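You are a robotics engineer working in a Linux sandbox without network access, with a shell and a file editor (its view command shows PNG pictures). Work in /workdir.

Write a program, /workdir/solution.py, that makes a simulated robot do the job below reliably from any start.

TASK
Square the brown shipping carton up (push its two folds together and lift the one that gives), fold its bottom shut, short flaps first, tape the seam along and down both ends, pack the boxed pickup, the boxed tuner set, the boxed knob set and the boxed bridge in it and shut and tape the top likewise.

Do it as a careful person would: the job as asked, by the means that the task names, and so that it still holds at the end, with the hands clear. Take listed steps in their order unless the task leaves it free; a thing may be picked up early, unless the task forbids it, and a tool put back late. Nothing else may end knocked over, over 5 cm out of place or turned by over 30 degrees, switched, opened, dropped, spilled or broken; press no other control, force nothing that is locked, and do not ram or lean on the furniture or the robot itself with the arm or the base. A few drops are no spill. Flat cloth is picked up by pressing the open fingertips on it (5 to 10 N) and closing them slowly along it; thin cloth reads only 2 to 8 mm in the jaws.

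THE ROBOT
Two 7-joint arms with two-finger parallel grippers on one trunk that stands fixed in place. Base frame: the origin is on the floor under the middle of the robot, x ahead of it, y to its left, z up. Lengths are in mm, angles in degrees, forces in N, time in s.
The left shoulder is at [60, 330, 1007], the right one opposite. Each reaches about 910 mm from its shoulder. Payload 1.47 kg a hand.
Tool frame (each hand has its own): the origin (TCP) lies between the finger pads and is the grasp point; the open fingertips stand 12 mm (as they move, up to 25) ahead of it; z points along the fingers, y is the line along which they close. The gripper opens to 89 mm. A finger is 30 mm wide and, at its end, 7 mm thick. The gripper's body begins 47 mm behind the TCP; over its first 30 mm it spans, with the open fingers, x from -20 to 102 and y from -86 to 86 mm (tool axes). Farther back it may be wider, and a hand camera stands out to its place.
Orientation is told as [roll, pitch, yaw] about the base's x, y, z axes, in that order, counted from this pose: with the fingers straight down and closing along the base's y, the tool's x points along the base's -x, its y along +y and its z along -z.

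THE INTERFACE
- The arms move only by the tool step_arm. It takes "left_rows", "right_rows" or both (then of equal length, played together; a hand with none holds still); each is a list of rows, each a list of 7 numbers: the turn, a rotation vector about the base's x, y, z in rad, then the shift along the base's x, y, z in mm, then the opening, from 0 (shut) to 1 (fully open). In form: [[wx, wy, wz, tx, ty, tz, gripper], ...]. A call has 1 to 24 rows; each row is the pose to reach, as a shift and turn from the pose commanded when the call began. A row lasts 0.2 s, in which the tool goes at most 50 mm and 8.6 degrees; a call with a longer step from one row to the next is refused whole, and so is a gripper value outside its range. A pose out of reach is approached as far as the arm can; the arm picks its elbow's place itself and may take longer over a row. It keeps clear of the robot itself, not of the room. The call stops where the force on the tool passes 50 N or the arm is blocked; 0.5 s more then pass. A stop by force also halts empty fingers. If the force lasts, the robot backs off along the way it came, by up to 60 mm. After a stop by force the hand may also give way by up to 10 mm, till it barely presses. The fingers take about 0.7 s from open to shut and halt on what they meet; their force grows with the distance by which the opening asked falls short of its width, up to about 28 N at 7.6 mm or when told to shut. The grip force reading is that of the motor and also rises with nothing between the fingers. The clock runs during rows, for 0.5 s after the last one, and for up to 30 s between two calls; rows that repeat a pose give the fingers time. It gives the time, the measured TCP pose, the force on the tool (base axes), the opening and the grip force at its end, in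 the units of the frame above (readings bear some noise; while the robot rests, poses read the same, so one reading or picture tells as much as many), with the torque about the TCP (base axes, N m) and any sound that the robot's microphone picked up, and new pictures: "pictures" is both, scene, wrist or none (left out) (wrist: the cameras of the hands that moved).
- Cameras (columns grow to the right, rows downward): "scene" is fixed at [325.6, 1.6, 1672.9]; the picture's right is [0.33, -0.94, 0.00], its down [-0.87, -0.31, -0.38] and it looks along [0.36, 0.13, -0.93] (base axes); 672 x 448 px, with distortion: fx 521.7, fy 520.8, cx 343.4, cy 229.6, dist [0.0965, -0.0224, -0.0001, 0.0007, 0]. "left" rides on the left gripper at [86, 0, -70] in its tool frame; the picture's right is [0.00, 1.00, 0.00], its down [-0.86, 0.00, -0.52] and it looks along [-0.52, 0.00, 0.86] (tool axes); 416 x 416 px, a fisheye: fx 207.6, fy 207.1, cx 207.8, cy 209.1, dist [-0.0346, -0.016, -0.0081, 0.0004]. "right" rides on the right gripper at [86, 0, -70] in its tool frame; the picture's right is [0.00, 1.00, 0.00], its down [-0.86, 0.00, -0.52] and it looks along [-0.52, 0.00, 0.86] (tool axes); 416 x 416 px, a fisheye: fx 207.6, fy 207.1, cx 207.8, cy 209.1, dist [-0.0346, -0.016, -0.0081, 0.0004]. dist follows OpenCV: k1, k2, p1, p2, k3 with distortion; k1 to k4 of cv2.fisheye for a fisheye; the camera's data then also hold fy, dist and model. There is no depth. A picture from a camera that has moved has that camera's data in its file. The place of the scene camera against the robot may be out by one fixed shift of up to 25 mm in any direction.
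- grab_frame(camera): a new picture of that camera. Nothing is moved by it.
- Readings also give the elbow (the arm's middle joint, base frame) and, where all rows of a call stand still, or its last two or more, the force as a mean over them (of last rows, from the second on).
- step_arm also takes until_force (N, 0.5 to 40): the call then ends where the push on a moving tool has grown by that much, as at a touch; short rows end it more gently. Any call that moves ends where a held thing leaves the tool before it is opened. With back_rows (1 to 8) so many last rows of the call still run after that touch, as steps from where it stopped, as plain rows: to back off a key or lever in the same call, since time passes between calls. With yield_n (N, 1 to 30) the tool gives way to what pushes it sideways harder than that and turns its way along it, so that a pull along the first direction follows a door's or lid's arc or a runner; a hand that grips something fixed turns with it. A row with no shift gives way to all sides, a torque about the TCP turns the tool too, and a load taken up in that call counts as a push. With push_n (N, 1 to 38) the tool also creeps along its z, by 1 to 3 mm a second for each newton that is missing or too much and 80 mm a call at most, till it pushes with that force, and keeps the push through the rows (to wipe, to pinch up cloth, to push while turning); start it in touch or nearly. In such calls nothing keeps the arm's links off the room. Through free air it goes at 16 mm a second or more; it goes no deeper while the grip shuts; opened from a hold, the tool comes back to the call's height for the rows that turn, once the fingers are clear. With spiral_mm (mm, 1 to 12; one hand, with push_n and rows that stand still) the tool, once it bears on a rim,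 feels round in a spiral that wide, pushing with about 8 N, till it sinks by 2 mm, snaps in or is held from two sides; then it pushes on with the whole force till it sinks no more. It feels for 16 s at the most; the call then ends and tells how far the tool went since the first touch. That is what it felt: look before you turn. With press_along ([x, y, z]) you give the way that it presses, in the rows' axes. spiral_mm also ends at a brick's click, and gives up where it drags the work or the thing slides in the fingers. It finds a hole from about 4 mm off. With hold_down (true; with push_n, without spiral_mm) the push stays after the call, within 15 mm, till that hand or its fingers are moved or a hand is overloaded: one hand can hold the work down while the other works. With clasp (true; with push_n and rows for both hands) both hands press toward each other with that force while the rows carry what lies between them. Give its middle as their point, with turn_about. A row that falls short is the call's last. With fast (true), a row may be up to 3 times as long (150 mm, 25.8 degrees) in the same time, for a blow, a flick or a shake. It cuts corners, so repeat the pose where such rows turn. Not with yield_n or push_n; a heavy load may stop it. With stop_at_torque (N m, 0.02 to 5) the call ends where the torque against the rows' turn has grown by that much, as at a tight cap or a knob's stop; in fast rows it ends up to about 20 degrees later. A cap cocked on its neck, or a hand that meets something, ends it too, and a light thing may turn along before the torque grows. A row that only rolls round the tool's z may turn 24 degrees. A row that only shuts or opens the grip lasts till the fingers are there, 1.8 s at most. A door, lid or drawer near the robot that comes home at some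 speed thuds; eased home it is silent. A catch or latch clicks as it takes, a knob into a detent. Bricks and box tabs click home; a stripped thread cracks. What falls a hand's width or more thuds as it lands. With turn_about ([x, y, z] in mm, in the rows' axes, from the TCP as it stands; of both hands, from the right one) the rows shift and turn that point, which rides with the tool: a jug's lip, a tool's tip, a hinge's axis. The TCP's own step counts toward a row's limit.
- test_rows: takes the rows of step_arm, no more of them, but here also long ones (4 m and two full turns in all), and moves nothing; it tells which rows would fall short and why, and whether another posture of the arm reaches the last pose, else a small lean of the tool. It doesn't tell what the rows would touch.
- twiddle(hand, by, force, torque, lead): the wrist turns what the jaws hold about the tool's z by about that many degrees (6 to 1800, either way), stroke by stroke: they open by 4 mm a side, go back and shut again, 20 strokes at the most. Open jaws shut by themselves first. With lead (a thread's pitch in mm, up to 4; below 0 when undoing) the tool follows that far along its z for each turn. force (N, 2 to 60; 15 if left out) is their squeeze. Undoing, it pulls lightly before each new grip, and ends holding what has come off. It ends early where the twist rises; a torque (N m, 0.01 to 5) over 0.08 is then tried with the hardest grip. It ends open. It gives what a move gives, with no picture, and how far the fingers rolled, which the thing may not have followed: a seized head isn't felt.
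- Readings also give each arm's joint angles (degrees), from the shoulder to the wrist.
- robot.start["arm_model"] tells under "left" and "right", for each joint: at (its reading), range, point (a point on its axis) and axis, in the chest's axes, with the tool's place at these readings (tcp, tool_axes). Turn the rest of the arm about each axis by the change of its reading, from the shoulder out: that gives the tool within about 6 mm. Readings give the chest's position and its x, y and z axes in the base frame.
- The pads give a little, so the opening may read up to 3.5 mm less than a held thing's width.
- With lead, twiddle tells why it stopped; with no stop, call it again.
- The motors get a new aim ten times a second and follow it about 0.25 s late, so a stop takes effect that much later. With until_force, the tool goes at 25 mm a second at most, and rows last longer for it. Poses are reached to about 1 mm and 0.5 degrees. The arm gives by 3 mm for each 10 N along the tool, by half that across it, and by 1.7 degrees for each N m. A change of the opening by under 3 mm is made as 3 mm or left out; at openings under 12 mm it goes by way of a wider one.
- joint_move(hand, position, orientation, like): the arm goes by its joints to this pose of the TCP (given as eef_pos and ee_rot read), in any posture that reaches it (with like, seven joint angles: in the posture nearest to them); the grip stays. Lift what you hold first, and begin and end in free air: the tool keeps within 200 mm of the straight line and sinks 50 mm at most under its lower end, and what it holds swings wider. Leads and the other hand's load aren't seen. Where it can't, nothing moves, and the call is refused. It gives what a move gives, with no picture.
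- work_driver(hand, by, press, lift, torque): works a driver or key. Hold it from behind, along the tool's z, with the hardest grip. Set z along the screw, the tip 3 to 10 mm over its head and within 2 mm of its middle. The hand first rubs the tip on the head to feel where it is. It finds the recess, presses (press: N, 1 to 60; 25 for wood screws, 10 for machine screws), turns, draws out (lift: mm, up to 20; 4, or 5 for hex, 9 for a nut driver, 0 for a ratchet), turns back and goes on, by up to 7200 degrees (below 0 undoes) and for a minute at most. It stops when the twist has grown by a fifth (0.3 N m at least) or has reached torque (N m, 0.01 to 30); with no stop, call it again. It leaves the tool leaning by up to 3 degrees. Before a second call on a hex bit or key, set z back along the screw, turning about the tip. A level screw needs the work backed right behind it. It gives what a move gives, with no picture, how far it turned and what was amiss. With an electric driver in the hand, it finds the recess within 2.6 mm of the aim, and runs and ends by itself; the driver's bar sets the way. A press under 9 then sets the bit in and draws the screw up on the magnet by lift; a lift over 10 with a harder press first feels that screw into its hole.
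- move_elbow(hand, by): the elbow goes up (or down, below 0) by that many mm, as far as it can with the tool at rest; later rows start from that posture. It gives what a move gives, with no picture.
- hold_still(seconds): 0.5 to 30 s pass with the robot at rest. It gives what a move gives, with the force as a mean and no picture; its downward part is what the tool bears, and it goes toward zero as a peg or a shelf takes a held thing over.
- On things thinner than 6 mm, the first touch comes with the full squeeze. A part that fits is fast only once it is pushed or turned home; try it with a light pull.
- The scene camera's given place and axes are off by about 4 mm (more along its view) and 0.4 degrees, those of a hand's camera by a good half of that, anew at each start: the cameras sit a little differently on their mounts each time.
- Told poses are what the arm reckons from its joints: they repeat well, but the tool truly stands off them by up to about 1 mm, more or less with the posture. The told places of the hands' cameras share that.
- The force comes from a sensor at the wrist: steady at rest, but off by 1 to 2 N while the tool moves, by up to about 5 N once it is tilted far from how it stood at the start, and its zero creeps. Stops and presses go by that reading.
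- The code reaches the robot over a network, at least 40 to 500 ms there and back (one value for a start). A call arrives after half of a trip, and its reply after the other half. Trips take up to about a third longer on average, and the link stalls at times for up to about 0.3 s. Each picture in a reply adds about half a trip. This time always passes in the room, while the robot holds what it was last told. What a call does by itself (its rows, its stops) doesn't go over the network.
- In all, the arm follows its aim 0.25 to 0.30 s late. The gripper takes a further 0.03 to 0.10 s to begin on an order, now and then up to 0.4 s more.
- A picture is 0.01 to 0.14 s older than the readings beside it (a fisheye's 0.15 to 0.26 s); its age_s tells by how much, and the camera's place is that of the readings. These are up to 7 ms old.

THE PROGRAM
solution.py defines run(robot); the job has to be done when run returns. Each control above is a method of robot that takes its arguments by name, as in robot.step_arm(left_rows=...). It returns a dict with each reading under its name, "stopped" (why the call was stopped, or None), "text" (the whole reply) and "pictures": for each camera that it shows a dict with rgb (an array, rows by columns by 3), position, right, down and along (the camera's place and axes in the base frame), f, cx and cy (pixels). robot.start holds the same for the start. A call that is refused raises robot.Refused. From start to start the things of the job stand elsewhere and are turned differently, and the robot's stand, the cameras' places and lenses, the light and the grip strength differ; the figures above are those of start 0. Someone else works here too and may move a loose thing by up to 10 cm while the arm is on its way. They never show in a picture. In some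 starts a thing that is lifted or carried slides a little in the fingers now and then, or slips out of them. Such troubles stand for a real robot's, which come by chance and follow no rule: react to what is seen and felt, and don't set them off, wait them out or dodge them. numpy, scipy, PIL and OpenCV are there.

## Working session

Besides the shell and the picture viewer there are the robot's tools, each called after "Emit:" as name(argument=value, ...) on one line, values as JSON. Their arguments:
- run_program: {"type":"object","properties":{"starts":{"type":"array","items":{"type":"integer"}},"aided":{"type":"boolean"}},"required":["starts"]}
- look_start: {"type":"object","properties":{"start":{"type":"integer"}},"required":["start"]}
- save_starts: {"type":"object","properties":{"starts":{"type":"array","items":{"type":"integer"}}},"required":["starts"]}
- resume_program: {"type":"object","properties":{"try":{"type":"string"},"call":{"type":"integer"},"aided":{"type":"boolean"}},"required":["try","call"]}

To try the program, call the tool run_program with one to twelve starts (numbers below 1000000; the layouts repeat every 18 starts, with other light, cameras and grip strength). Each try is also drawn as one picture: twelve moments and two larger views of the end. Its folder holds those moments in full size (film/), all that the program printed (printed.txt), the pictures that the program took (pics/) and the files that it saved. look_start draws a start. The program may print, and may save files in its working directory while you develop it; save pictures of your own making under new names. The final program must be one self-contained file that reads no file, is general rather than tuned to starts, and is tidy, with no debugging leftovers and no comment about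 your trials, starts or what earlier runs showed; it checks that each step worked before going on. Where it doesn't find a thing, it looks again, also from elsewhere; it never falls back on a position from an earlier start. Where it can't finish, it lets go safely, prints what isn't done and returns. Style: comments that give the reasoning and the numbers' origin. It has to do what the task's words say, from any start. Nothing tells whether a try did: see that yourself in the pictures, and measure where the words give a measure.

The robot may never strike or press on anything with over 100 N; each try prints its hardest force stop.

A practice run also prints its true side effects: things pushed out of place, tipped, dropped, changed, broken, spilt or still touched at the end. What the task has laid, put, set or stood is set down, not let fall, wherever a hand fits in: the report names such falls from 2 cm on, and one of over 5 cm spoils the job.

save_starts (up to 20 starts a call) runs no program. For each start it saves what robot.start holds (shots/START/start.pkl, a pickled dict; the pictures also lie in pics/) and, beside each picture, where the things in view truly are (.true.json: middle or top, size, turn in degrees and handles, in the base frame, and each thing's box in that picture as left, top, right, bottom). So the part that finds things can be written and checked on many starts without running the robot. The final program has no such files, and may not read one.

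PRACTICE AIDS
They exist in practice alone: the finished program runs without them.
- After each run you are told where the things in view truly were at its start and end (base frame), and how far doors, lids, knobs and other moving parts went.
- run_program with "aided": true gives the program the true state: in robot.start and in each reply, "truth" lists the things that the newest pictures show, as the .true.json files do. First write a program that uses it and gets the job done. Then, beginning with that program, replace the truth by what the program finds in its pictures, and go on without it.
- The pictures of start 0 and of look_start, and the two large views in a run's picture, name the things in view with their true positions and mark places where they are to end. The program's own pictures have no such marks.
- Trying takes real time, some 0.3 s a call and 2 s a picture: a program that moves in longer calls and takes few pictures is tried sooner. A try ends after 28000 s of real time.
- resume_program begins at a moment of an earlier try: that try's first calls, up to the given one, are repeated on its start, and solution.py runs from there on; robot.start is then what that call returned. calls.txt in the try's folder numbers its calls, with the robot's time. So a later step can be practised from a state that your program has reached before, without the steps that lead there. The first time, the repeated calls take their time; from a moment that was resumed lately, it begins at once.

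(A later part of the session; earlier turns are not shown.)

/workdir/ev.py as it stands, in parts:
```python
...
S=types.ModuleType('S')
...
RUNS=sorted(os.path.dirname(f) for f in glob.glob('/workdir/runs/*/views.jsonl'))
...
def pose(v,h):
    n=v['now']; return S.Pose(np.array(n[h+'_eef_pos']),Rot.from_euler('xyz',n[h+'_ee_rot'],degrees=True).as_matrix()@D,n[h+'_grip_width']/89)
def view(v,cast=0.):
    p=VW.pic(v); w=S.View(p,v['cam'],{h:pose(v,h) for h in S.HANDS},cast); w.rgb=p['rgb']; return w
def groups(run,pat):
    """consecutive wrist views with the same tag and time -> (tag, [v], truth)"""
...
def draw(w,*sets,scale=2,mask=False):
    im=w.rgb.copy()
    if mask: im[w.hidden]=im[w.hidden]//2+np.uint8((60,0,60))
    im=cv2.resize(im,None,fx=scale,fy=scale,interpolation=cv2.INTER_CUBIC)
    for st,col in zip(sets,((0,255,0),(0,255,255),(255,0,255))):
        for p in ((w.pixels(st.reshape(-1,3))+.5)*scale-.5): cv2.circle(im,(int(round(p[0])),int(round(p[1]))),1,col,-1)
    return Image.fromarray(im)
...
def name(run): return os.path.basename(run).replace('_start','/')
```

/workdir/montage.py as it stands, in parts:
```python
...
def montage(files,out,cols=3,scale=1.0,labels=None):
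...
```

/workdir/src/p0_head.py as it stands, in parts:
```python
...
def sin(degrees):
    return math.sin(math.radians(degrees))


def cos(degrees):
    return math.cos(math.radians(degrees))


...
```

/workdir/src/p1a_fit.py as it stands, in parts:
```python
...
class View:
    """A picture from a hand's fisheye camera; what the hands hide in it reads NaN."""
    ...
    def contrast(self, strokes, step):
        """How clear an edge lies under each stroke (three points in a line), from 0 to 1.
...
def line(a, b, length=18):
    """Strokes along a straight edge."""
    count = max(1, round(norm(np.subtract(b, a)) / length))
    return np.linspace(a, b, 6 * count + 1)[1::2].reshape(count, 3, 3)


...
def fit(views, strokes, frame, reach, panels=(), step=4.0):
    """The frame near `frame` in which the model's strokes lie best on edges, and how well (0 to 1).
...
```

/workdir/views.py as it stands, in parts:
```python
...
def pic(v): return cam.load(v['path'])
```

```bash
cd /workdir && cat ev.py mka.sh mk.sh py dry2.sh; cat tmp/t2.py; ls runs | tail -30
```

```text
"""dev harness for the eyes"""
import sys, glob, re, time, types, pickle, os, numpy as np, cv2
from scipy.spatial.transform import Rotation as Rot
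import views as VW
from PIL import Image
from montage import montage
S=types.ModuleType('S')
exec(compile(''.join(open(f).read() for f in ['src/p0_head.py','src/p1a_fit.py']+[f for f in ['src/p1b_find.py'] if os.path.exists(f)]),'S','exec'),S.__dict__)
CN='brown shipping carton'; D=np.diag([-1.,1,-1])
RUNS=sorted(os.path.dirname(f) for f in glob.glob('/workdir/runs/*/views.jsonl'))
_c={}
def views(run):
    if run not in _c: _c[run]=VW.views(run)
    return _c[run]
def pose(v,h):
    n=v['now']; return S.Pose(np.array(n[h+'_eef_pos']),Rot.from_euler('xyz',n[h+'_ee_rot'],degrees=True).as_matrix()@D,n[h+'_grip_width']/89)
def view(v,cast=0.):
    p=VW.pic(v); w=S.View(p,v['cam'],{h:pose(v,h) for h in S.HANDS},cast); w.rgb=p['rgb']; return w
def groups(run,pat):
    """consecutive wrist views with the same tag and time -> (tag, [v], truth)"""
    G=[]; T={}
    for v in views(run):
        T={**T,**v['T']}
        if v['cam']=='scene': continue
        if G and G[-1][0]==v['tag'] and G[-1][1][0]['now']['time']==v['now']['time'] and G[-1][1][-1]['cam']!=v['cam']: G[-1][1].append(v); G[-1][2]=T
        else: G.append([v['tag'],[v],T])
    return [g for g in G if re.fullmatch(pat,g[0])]
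def draw(w,*sets,scale=2,mask=False):
    im=w.rgb.copy()
    if mask: im[w.hidden]=im[w.hidden]//2+np.uint8((60,0,60))
    im=cv2.resize(im,None,fx=scale,fy=scale,interpolation=cv2.INTER_CUBIC)
    for st,col in zip(sets,((0,255,0),(0,255,255),(255,0,255))):
        for p in ((w.pixels(st.reshape(-1,3))+.5)*scale-.5): cv2.circle(im,(int(round(p[0])),int(round(p[1]))),1,col,-1)
    return Image.fromarray(im)
def true_flat(T):
    t=T[CN+' back wall']; v=-S.unit(t['axis']); c=np.array(t['centre'])+75*np.cross(S.Z,v); return S.Place(c[0],c[1],740,S.bearing(v))
def true_gun(T):
    t=T['red tape gun']; return S.Place(*(np.array(t['centre'])+S.turn(S.Z,t['yaw'])@(-42,-17,0))[:2],769,t['yaw'])
def true_box(T,n): t=T['boxed '+n]; return S.Place(*t['centre'],t['yaw'])
def true_carton(T):
    r=T[CN]; yaw=S.wrap(r['yaw'],180); P=S.Place(0,0,0,yaw); ins=np.array(T[CN+' inside']['top']); rc=np.array(r['centre'])
    W=[np.array(T[CN+' '+n+' wall']['centre']) for n in ('left','right','back') if CN+' '+n+' wall' in T]
    c=rc+76.5*np.sign((ins-rc)@P.u)*P.u
    b=T.get(CN+' back wall')
    if b and 150<np.linalg.norm(np.array(b['centre'])-rc)<156: c=(rc+b['centre'])/2
    return S.Place(c[0],c[1],866 if rc[2]>830 else S.UPRIGHT,yaw)
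def err(a,b,period=360):
    d=(a.c-b.c)@b.R; return np.array([d[0],d[1],S.wrap(a.yaw-b.yaw,period)])
def name(run): return os.path.basename(run).replace('_start','/')
#!/bin/bash
cd /workdir; ./mk.sh src/p0_head.py src/p1_truth.py src/p2_plan.py src/p3_steps.py src/p4_run.py "$@"
#!/bin/bash
cd /workdir; cat "$@" > solution.py; python3 -m py_compile solution.py && echo built
#!/bin/bash
cd /workdir; PYTHONPATH=/workdir:$PYTHONPATH OMP_NUM_THREADS=1 OPENBLAS_NUM_THREADS=1 python3 "$@"
#!/bin/bash
cd /workdir; (python3 dry.py 0 2 3 4 6 1 5 8 12 > tmp/d1.txt 2>&1 &  python3 dry.py 7 9 10 11 13 16 14 15 17 > tmp/d2.txt 2>&1; wait); cat tmp/d1.txt tmp/d2.txt | cut -c1-170 | grep -v "far wall" | grep -v "pickup'"
from ev import *
rng=np.random.default_rng(0)
def pert(p,d,a): return S.Place(p.c[0]+rng.uniform(-d,d),p.c[1]+rng.uniform(-d,d),p.c[2],p.yaw+rng.uniform(-a,a))
np.set_printoptions(precision=1,suppress=True,linewidth=200,sign=' ')
A={'open':(0,0),'short':(60,0),'long':(88,48),'held':(90,88),'taped':(90,90),'ends':(90,90),'pack':(0,0),'carry':(0,0),'packed':(0,0),'shift':(0,0),'shifted':(0,0)}
R={}
for run in RUNS[6:]:
    for tag,V,T in groups(run,'carton .*'):
        k=tag.split()[1]
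        if k not in A: continue
        t=true_carton(T); W=[view(v) for v in V]; t0=time.time()
        P=S.carton_panels(t,dict(far=A[k][0],near=A[k][0],left=A[k][1],right=A[k][1]))
        p,sc=S.fit_place(W,S.borders(P),pert(t,12,3),16,5,P)
        e=err(p,t); R.setdefault(k+('B' if t.c[2]>830 else 'T'),[]).append([*e,sc,time.time()-t0])
        if np.abs(e).max()>4.5: print(name(run),tag,V[0]['now']['time'],e,round(sc,2))
for k,a in R.items():
    a=np.array(a); print(k,len(a),'mean',a.mean(0)[:3],'sd',a.std(0)[:3],'max',np.abs(a).max(0)[:3],'score %.2f %.2f'%(a[:,3].min(),a[:,3].mean()),'t %.2f'%a[:,4].mean())
025_start13
026_start13
027_start13
028_start13
029_start13
030_start13
031_start13
032_start13
033_start13
034_start13
035_start13
036_start13
037_start13
038_start13
039_start0
039_start16
039_start4
039_start6
040_start1
040_start10
040_start12
040_start14
040_start15
040_start17
040_start2
040_start3
040_start4
040_start5
040_start7
040_start8
```

```bash
cd /workdir && ./mka.sh && cat views.py montage.py && cat > tmp/t4.py <<'E'
from ev import *
ims=[]
for run in [RUNS[7],RUNS[10],RUNS[13]]:
    for tag,V,T in groups(run,'flat')[:1]:
        for v in V:
            w=view(v); ims.append(draw(w,scale=1))
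            print(name(run),v['cam'],v['now'][v['cam']+'_grip_width'])
W=Image.new('RGB',(416*3,416*2))
for i,im in enumerate(ims): W.paste(im,(416*(i//2),416*(i%2)))
W.save('tmp/a.png')
E
./py tmp/t4.py
```

```text
built
"""views(run) -> list of dicts: tag, cam, pic (camera dict), truth (by name), now"""
import json, glob, os, numpy as np, cam
def views(run):
    if not os.path.isdir(run): run=glob.glob(f'/workdir/runs/{run}*')[0]
    V=[json.loads(l) for l in open(run+'/views.jsonl')]
    P=sorted(glob.glob(run+'/pics/*.png')); P=P[len(P)-len(V):]
    for v,p in zip(V,P):
        assert v['cam'] in p,(v['cam'],p)
        v['path']=p; v['T']={t['name']:t for t in v['truth']}; v['run']=os.path.basename(run)
    return V
def pic(v): return cam.load(v['path'])
import sys
from PIL import Image, ImageDraw
def montage(files,out,cols=3,scale=1.0,labels=None):
    ims=[Image.open(f).convert('RGB') if isinstance(f,str) else f for f in files]
    ims=[i.resize((int(i.width*scale),int(i.height*scale)),Image.LANCZOS) for i in ims]
    w=max(i.width for i in ims);h=max(i.height for i in ims)
    rows=(len(ims)+cols-1)//cols
    M=Image.new('RGB',(w*cols,h*rows))
    d=ImageDraw.Draw(M)
    for k,i in enumerate(ims):
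        M.paste(i,((k%cols)*w,(k//cols)*h))
        lab=labels[k] if labels else (files[k][-28:] if isinstance(files[k],str) else str(k))
        d.rectangle([(k%cols)*w,(k//cols)*h,(k%cols)*w+6*len(lab)+4,(k//cols)*h+12],fill=(0,0,0))
        d.text(((k%cols)*w+2,(k//cols)*h),lab,fill=(255,255,0))
    M.save(out)
if __name__=='__main__':
    montage(sys.argv[4:],sys.argv[1],int(sys.argv[2]),float(sys.argv[3]))
039/16 left 88.7
039/16 right 88.7
040/1 left 88.7
040/1 right 88.7
040/14 left 88.8
040/14 right 88.8
```

View /workdir/tmp/a.png

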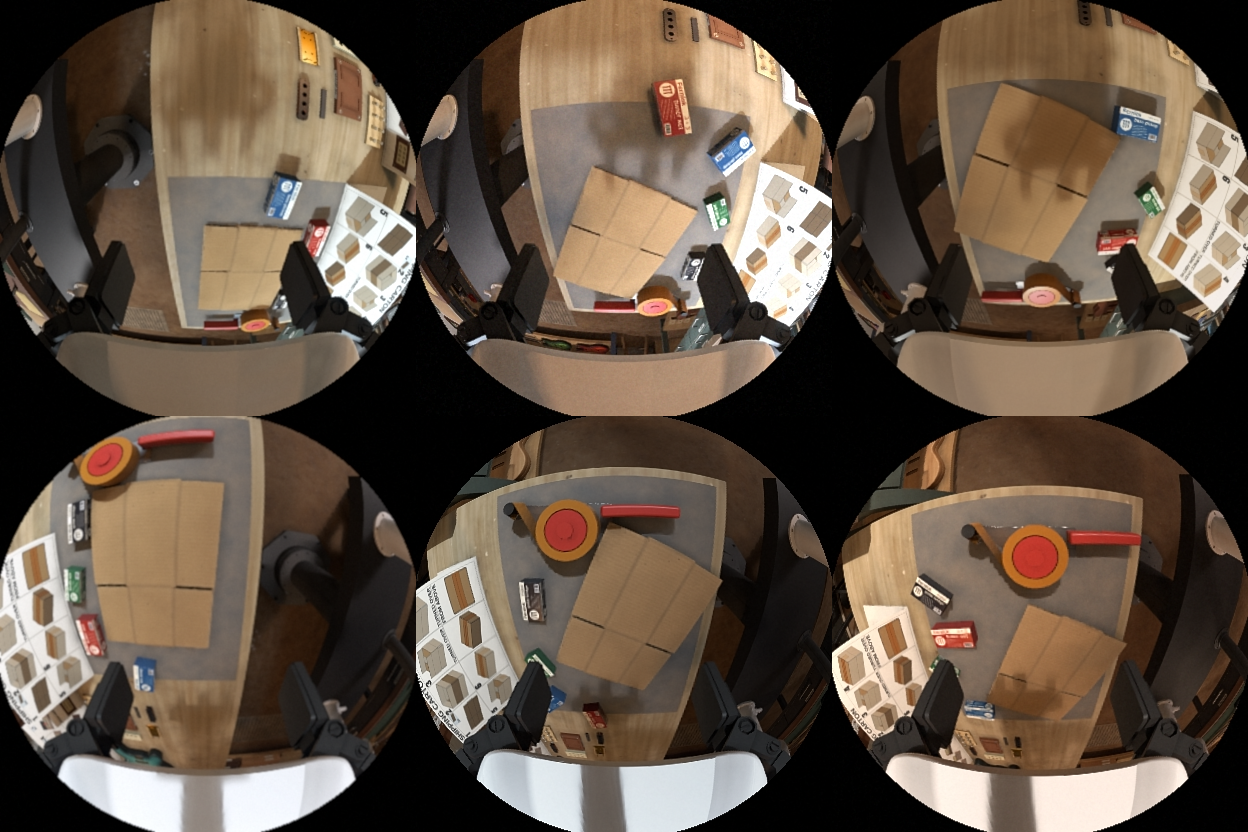

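```bash
cd /workdir && cat > tmp/t5.py <<'E'
from ev import *
np.set_printoptions(precision=2,suppress=True,linewidth=200)
for run in RUNS[6:12]:
    for tag,V,T in groups(run,'flat')[:1]:
        for v in V:
            w=view(v); P=pose(v,v['cam'])
            print(name(run),v['cam'],(w.at-P.p)@P.R,(P.R.T@w.R)[:,2],w.focal,w.middle,np.array(w.dist)*100)
ims=[]
for run in [RUNS[7],RUNS[10]]:
    tag,V,T=groups(run,'carton pack')[0] if groups(run,'carton pack') else groups(run,'carton open')[0]
    v=V[0]; w=view(v); P=pose(v,v['cam'])
    st=[]
    for s in (1,-1):
        pts=[(-15,s*44.5,-25),(-15,s*44.5,12),(15,s*44.5,12),(15,s*51.5,12),(15,s*57.5,-10)]
        st+= [S.line(a,b,6) for a,b in zip(pts,pts[1:])]
    st.append(S.line((30,-54,-48),(30,54,-48),10))
    st=np.vstack(st)
    ims.append(draw(w,P.p+st@P.R.T,scale=4).crop((120,860,1540,1500)))
montage(ims,'tmp/a.png',1)
E
./py tmp/t5.py
```

```text
039/0 left [ 85.02   0.08 -70.15] [-0.52 -0.    0.86] [207.6 207.1] [207.8 209.1] [  0.04  -0.81  -1.6   -3.46 100.  ]
039/0 right [ 85.58  -0.43 -69.75] [-0.52  0.    0.86] [207.6 207.1] [207.8 209.1] [  0.04  -0.81  -1.6   -3.46 100.  ]
039/16 left [ 85.82   0.62 -70.05] [-0.52 -0.    0.86] [207.6 207.1] [207.8 209.1] [  0.04  -0.81  -1.6   -3.46 100.  ]
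039/16 right [ 85.8    0.13 -70.  ] [-0.52  0.    0.86] [207.6 207.1] [207.8 209.1] [  0.04  -0.81  -1.6   -3.46 100.  ]
039/4 left [ 84.94  -0.4  -69.9 ] [-0.52  0.    0.86] [207.6 207.1] [207.8 209.1] [  0.04  -0.81  -1.6   -3.46 100.  ]
039/4 right [ 85.4   -0.27 -70.3 ] [-0.52 -0.    0.86] [207.6 207.1] [207.8 209.1] [  0.04  -0.81  -1.6   -3.46 100.  ]
039/6 left [ 85.04   0.25 -69.6 ] [-0.52 -0.    0.86] [207.6 207.1] [207.8 209.1] [  0.04  -0.81  -1.6   -3.46 100.  ]
039/6 right [ 85.42  -0.12 -69.75] [-0.52  0.    0.85] [207.6 207.1] [207.8 209.1] [  0.04  -0.81  -1.6   -3.46 100.  ]
040/1 left [ 85.5   -1.07 -70.1 ] [-0.52  0.    0.86] [207.6 207.1] [207.8 209.1] [  0.04  -0.81  -1.6   -3.46 100.  ]
040/1 right [ 85.94  -0.72 -70.  ] [-0.52  0.    0.86] [207.6 207.1] [207.8 209.1] [  0.04  -0.81  -1.6   -3.46 100.  ]
040/10 left [ 85.4   -0.88 -69.9 ] [-0.52  0.    0.86] [207.6 207.1] [207.8 209.1] [  0.04  -0.81  -1.6   -3.46 100.  ]
040/10 right [ 85.74  -0.32 -69.8 ] [-0.52  0.    0.86] [207.6 207.1] [207.8 209.1] [  0.04  -0.81  -1.6   -3.46 100.  ]
```

View /workdir/tmp/a.png

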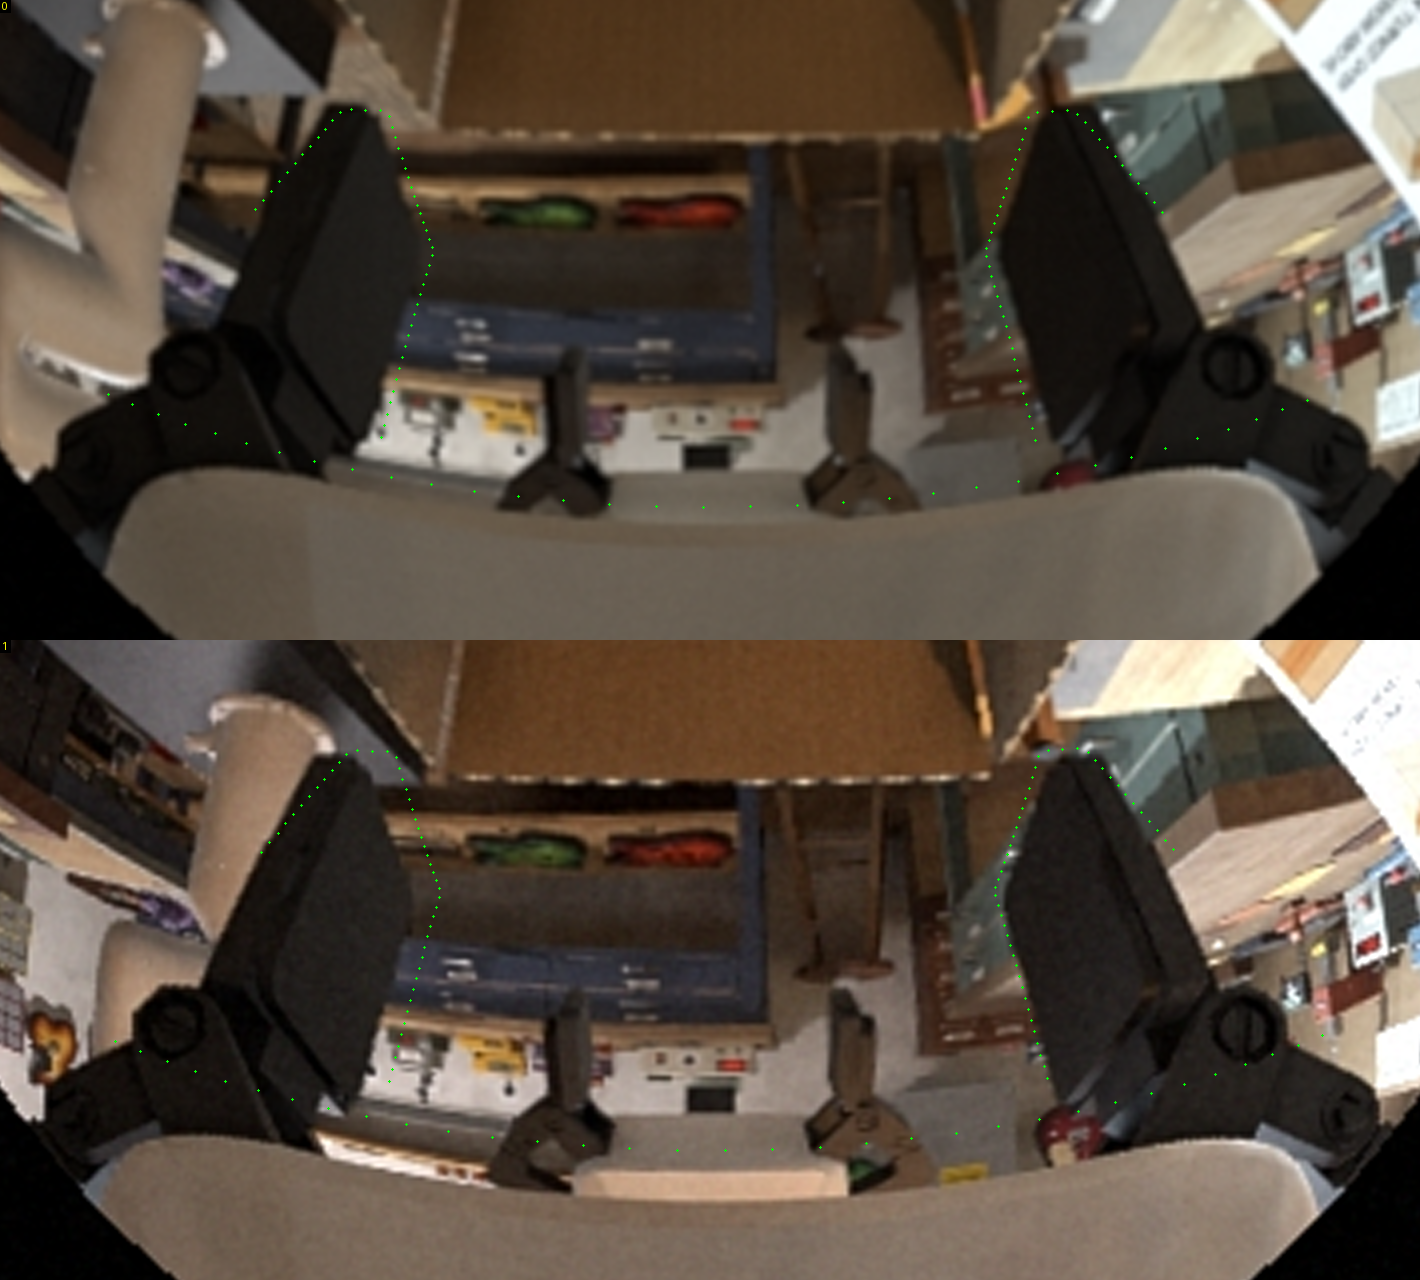

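```bash
cd /workdir && cat > tmp/t6.py <<'E'
from ev import *
from scipy import optimize
np.set_printoptions(precision=2,suppress=True,linewidth=200)
MP=np.array([86,0,-70.]); a=np.radians(31.2)
INST={}
for run in RUNS[6:]:
    for tag,V,T in groups(run,'flat|carton (open|short|long|taped|pack|ends)'):
        for v in V:
            if v['now'][v['cam']+'_grip_width']<88: continue
            L=INST.setdefault((name(run),v['cam']),[])
            if len(L)>=5: continue
            p=VW.pic(v); P=pose(v,v['cam'])
            if 'MR' not in globals(): MR=P.R.T@np.column_stack([p[k] for k in ('right','down','along')]); print(MR)
            p=dict(p,position=MP,right=(0,1,0),down=(-np.cos(a),0,-np.sin(a)),along=(-np.sin(a),0,np.cos(a)))
            w=S.View(p,v['cam'],{}); w.rgb=p['rgb']; L.append(w)
def model(q):
    xa0,xa1,zb0,zb1,zc,yd0,yd1,zr0,zr1=q
    E=[]
    for s in (1,-1):
        E+=[S.line((xa0,s*44.4,-20),(xa1,s*44.4,6),7),S.line((-10,s*44.4,zb0),(10,s*44.4,zb1),7),S.line((14,s*46,zc),(14,s*50,zc),4),
            S.line((14,s*yd0,7),(14,s*yd1,-12),7),S.line((33,0,zr0),(33,s*32,zr1),11)]
    return np.vstack(E)
q=np.array([-14,-14,11,11,11,52,56,-49,-49.])
Dd={}
for it in range(4):
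    st=model(q)
    for k,W in INST.items():
        P,sc=S.fit(W,st,(Dd.get(k,np.zeros(3)),np.eye(3)),(9,9,9,0,0,0) if it<2 else (2,2,2,0,0,0),step=1.5 if it<2 else 1); Dd[k]=P.p
    m=np.mean(list(Dd.values()),0); print('mean',m,'sd',np.std(list(Dd.values()),0))
    for k in Dd: Dd[k]=Dd[k]-m
    for rep in range(2):
      for i in range(len(q)):
        ds=np.arange(-3,3.1,.25) if rep==0 else np.arange(-.5,.51,.1)
        M=np.array([model(q+d*np.eye(len(q))[i]) for d in ds]); tot=0
        for k,W in INST.items():
            for w in W: tot=tot+np.nan_to_num(w.contrast(M+Dd[k],0.5)).mean(1)
        q[i]+=ds[np.argmax(tot)]
    print(q,tot.max()/sum(map(len,INST.values())))
st=model(q)
for k,W in INST.items():
    r=[S.fit([w],st,(np.zeros(3),np.eye(3)),(9,9,9,0,0,0),step=1.5) for w in W[:3]]
    print(k,len(W),Dd[k].round(1),*[f'{np.abs(P.p-Dd[k]).max():.1f}/{sc:.2f}' for P,sc in r])
pickle.dump((q,Dd),open('tmp/cal.pkl','wb'))
ks=list(INST)[2:6:3]
montage([draw(INST[k][0],st+Dd[k],scale=4).crop((120,860,1540,1500)) for k in ks],'tmp/a.png',1)
E
time ./py tmp/t6.py
```

```text
[[-0.   -0.86 -0.52]
 [ 1.   -0.   -0.  ]
 [ 0.   -0.52  0.86]]
mean [ 0.49  0.12 -1.2 ] sd [2.27 1.26 2.55]
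[-12.8  -12.95  10.     9.95  12.35  53.    54.7  -49.85 -50.35] 0.6550543616181477
mean [ 0.05  0.08 -0.13] sd [2.22 1.28 2.57]
[-12.9  -12.95  10.15   9.95  12.25  53.25  54.55 -49.9  -50.6 ] 0.6585947575153163
mean [ 0.09  0.14 -0.13] sd [2.17 1.26 2.59]
[-12.9  -12.95  10.15   9.95  12.35  53.15  54.55 -50.05 -50.7 ] 0.6593277842974264
mean [ 0.12  0.12 -0.24] sd [2.17 1.26 2.73]
[-12.9  -12.95  10.15  10.05  12.35  53.25  54.55 -50.2  -50.95] 0.6601648382424365
('039/0', 'left') 2 [-2.5 -1.3  1.8] 0.2/0.68 0.2/0.74
('039/0', 'right') 2 [ 4.4 -0.2 -2.4] 0.2/0.68 0.2/0.67
('039/16', 'left') 5 [ 2.1 -0.6 -0.6] 0.5/0.70 0.2/0.72 0.2/0.65
('039/16', 'right') 5 [ 0.  -1.7 -3.9] 1.7/0.66 0.4/0.69 0.4/0.64
('039/4', 'left') 2 [ 0.  -0.2  3.6] 0.4/0.68 0.2/0.65
('039/4', 'right') 2 [-3.8  1.7  5.1] 0.4/0.66 1.3/0.66
('039/6', 'left') 5 [-1.   0.2  2.6] 0.2/0.71 0.2/0.75 0.2/0.63
('039/6', 'right') 5 [ 1.  -1.7 -2.1] 0.5/0.66 1.7/0.67 1.7/0.66
('040/1', 'left') 5 [ 2.9 -1.  -3.8] 0.2/0.68 0.2/0.67 0.2/0.66
('040/1', 'right') 5 [-2.5 -1.8 -0.4] 1.6/0.71 0.1/0.71 0.3/0.67
('040/10', 'left') 5 [ 0.4  1.7 -3.6] 0.6/0.67 0.4/0.67 0.2/0.59
('040/10', 'right') 5 [-0.1 -0.2 -0.1] 0.2/0.69 1.4/0.68 1.4/0.65
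('040/12', 'left') 5 [-2.   1.4 -1.9] 0.1/0.71 0.5/0.71 0.5/0.62
('040/12', 'right') 5 [-1.6  0.3  2.2] 0.2/0.70 1.4/0.69 0.1/0.65
('040/14', 'left') 5 [-2.1  0.9  2.2] 0.2/0.69 0.2/0.72 0.2/0.63
('040/14', 'right') 5 [ 2.  -2.2 -4.7] 0.2/0.69 0.2/0.71 0.2/0.66
('040/15', 'left') 1 [-0.2  2.7 -0.7] 0.6/0.69
('040/15', 'right') 1 [ 0.6  0.4 -0.3] 0.1/0.66
('040/17', 'left') 5 [ 1.1 -0.2  0.2] 0.2/0.68 0.4/0.72 0.4/0.64
('040/17', 'right') 5 [-2.4 -0.2  2.1] 0.2/0.68 0.5/0.67 0.2/0.67
('040/2', 'left') 5 [ 3.1  2.8 -0.1] 0.2/0.71 0.2/0.70 0.2/0.65
('040/2', 'right') 5 [-0.5 -0.1 -0.1] 0.5/0.65 0.1/0.66 0.1/0.64
('040/3', 'left') 5 [-1.2 -0.7 -3.1] 0.1/0.68 0.2/0.63 0.2/0.64
('040/3', 'right') 5 [-0.9 -2.  -3.4] 0.1/0.70 0.1/0.65 0.1/0.65
('040/4', 'left') 3 [-0.1 -0.2  3.6] 0.2/0.68 0.2/0.66 0.2/0.66
('040/4', 'right') 3 [-3.8  1.7  5.1] 0.4/0.66 0.2/0.66 0.2/0.67
('040/5', 'left') 5 [1.6 0.9 1.1] 0.2/0.70 0.2/0.61 0.2/0.62
('040/5', 'right') 5 [-2.6  0.2  4.1] 0.2/0.68 1.4/0.66 1.4/0.66
('040/7', 'left') 5 [ 4.5 -0.2 -2.8] 0.4/0.70 0.4/0.68 0.4/0.67
('040/7', 'right') 5 [ 0.8 -0.2 -2.1] 0.4/0.66 0.4/0.69 0.4/0.65
('040/8', 'left') 5 [-0.4  0.9  2.8] 0.2/0.69 0.4/0.72 0.4/0.65
('040/8', 'right') 5 [ 3.2 -1.  -0.6] 1.7/0.67 1.7/0.70 0.2/0.66
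real	0m20.517s
user	0m19.134s
sys	0m1.134s
```

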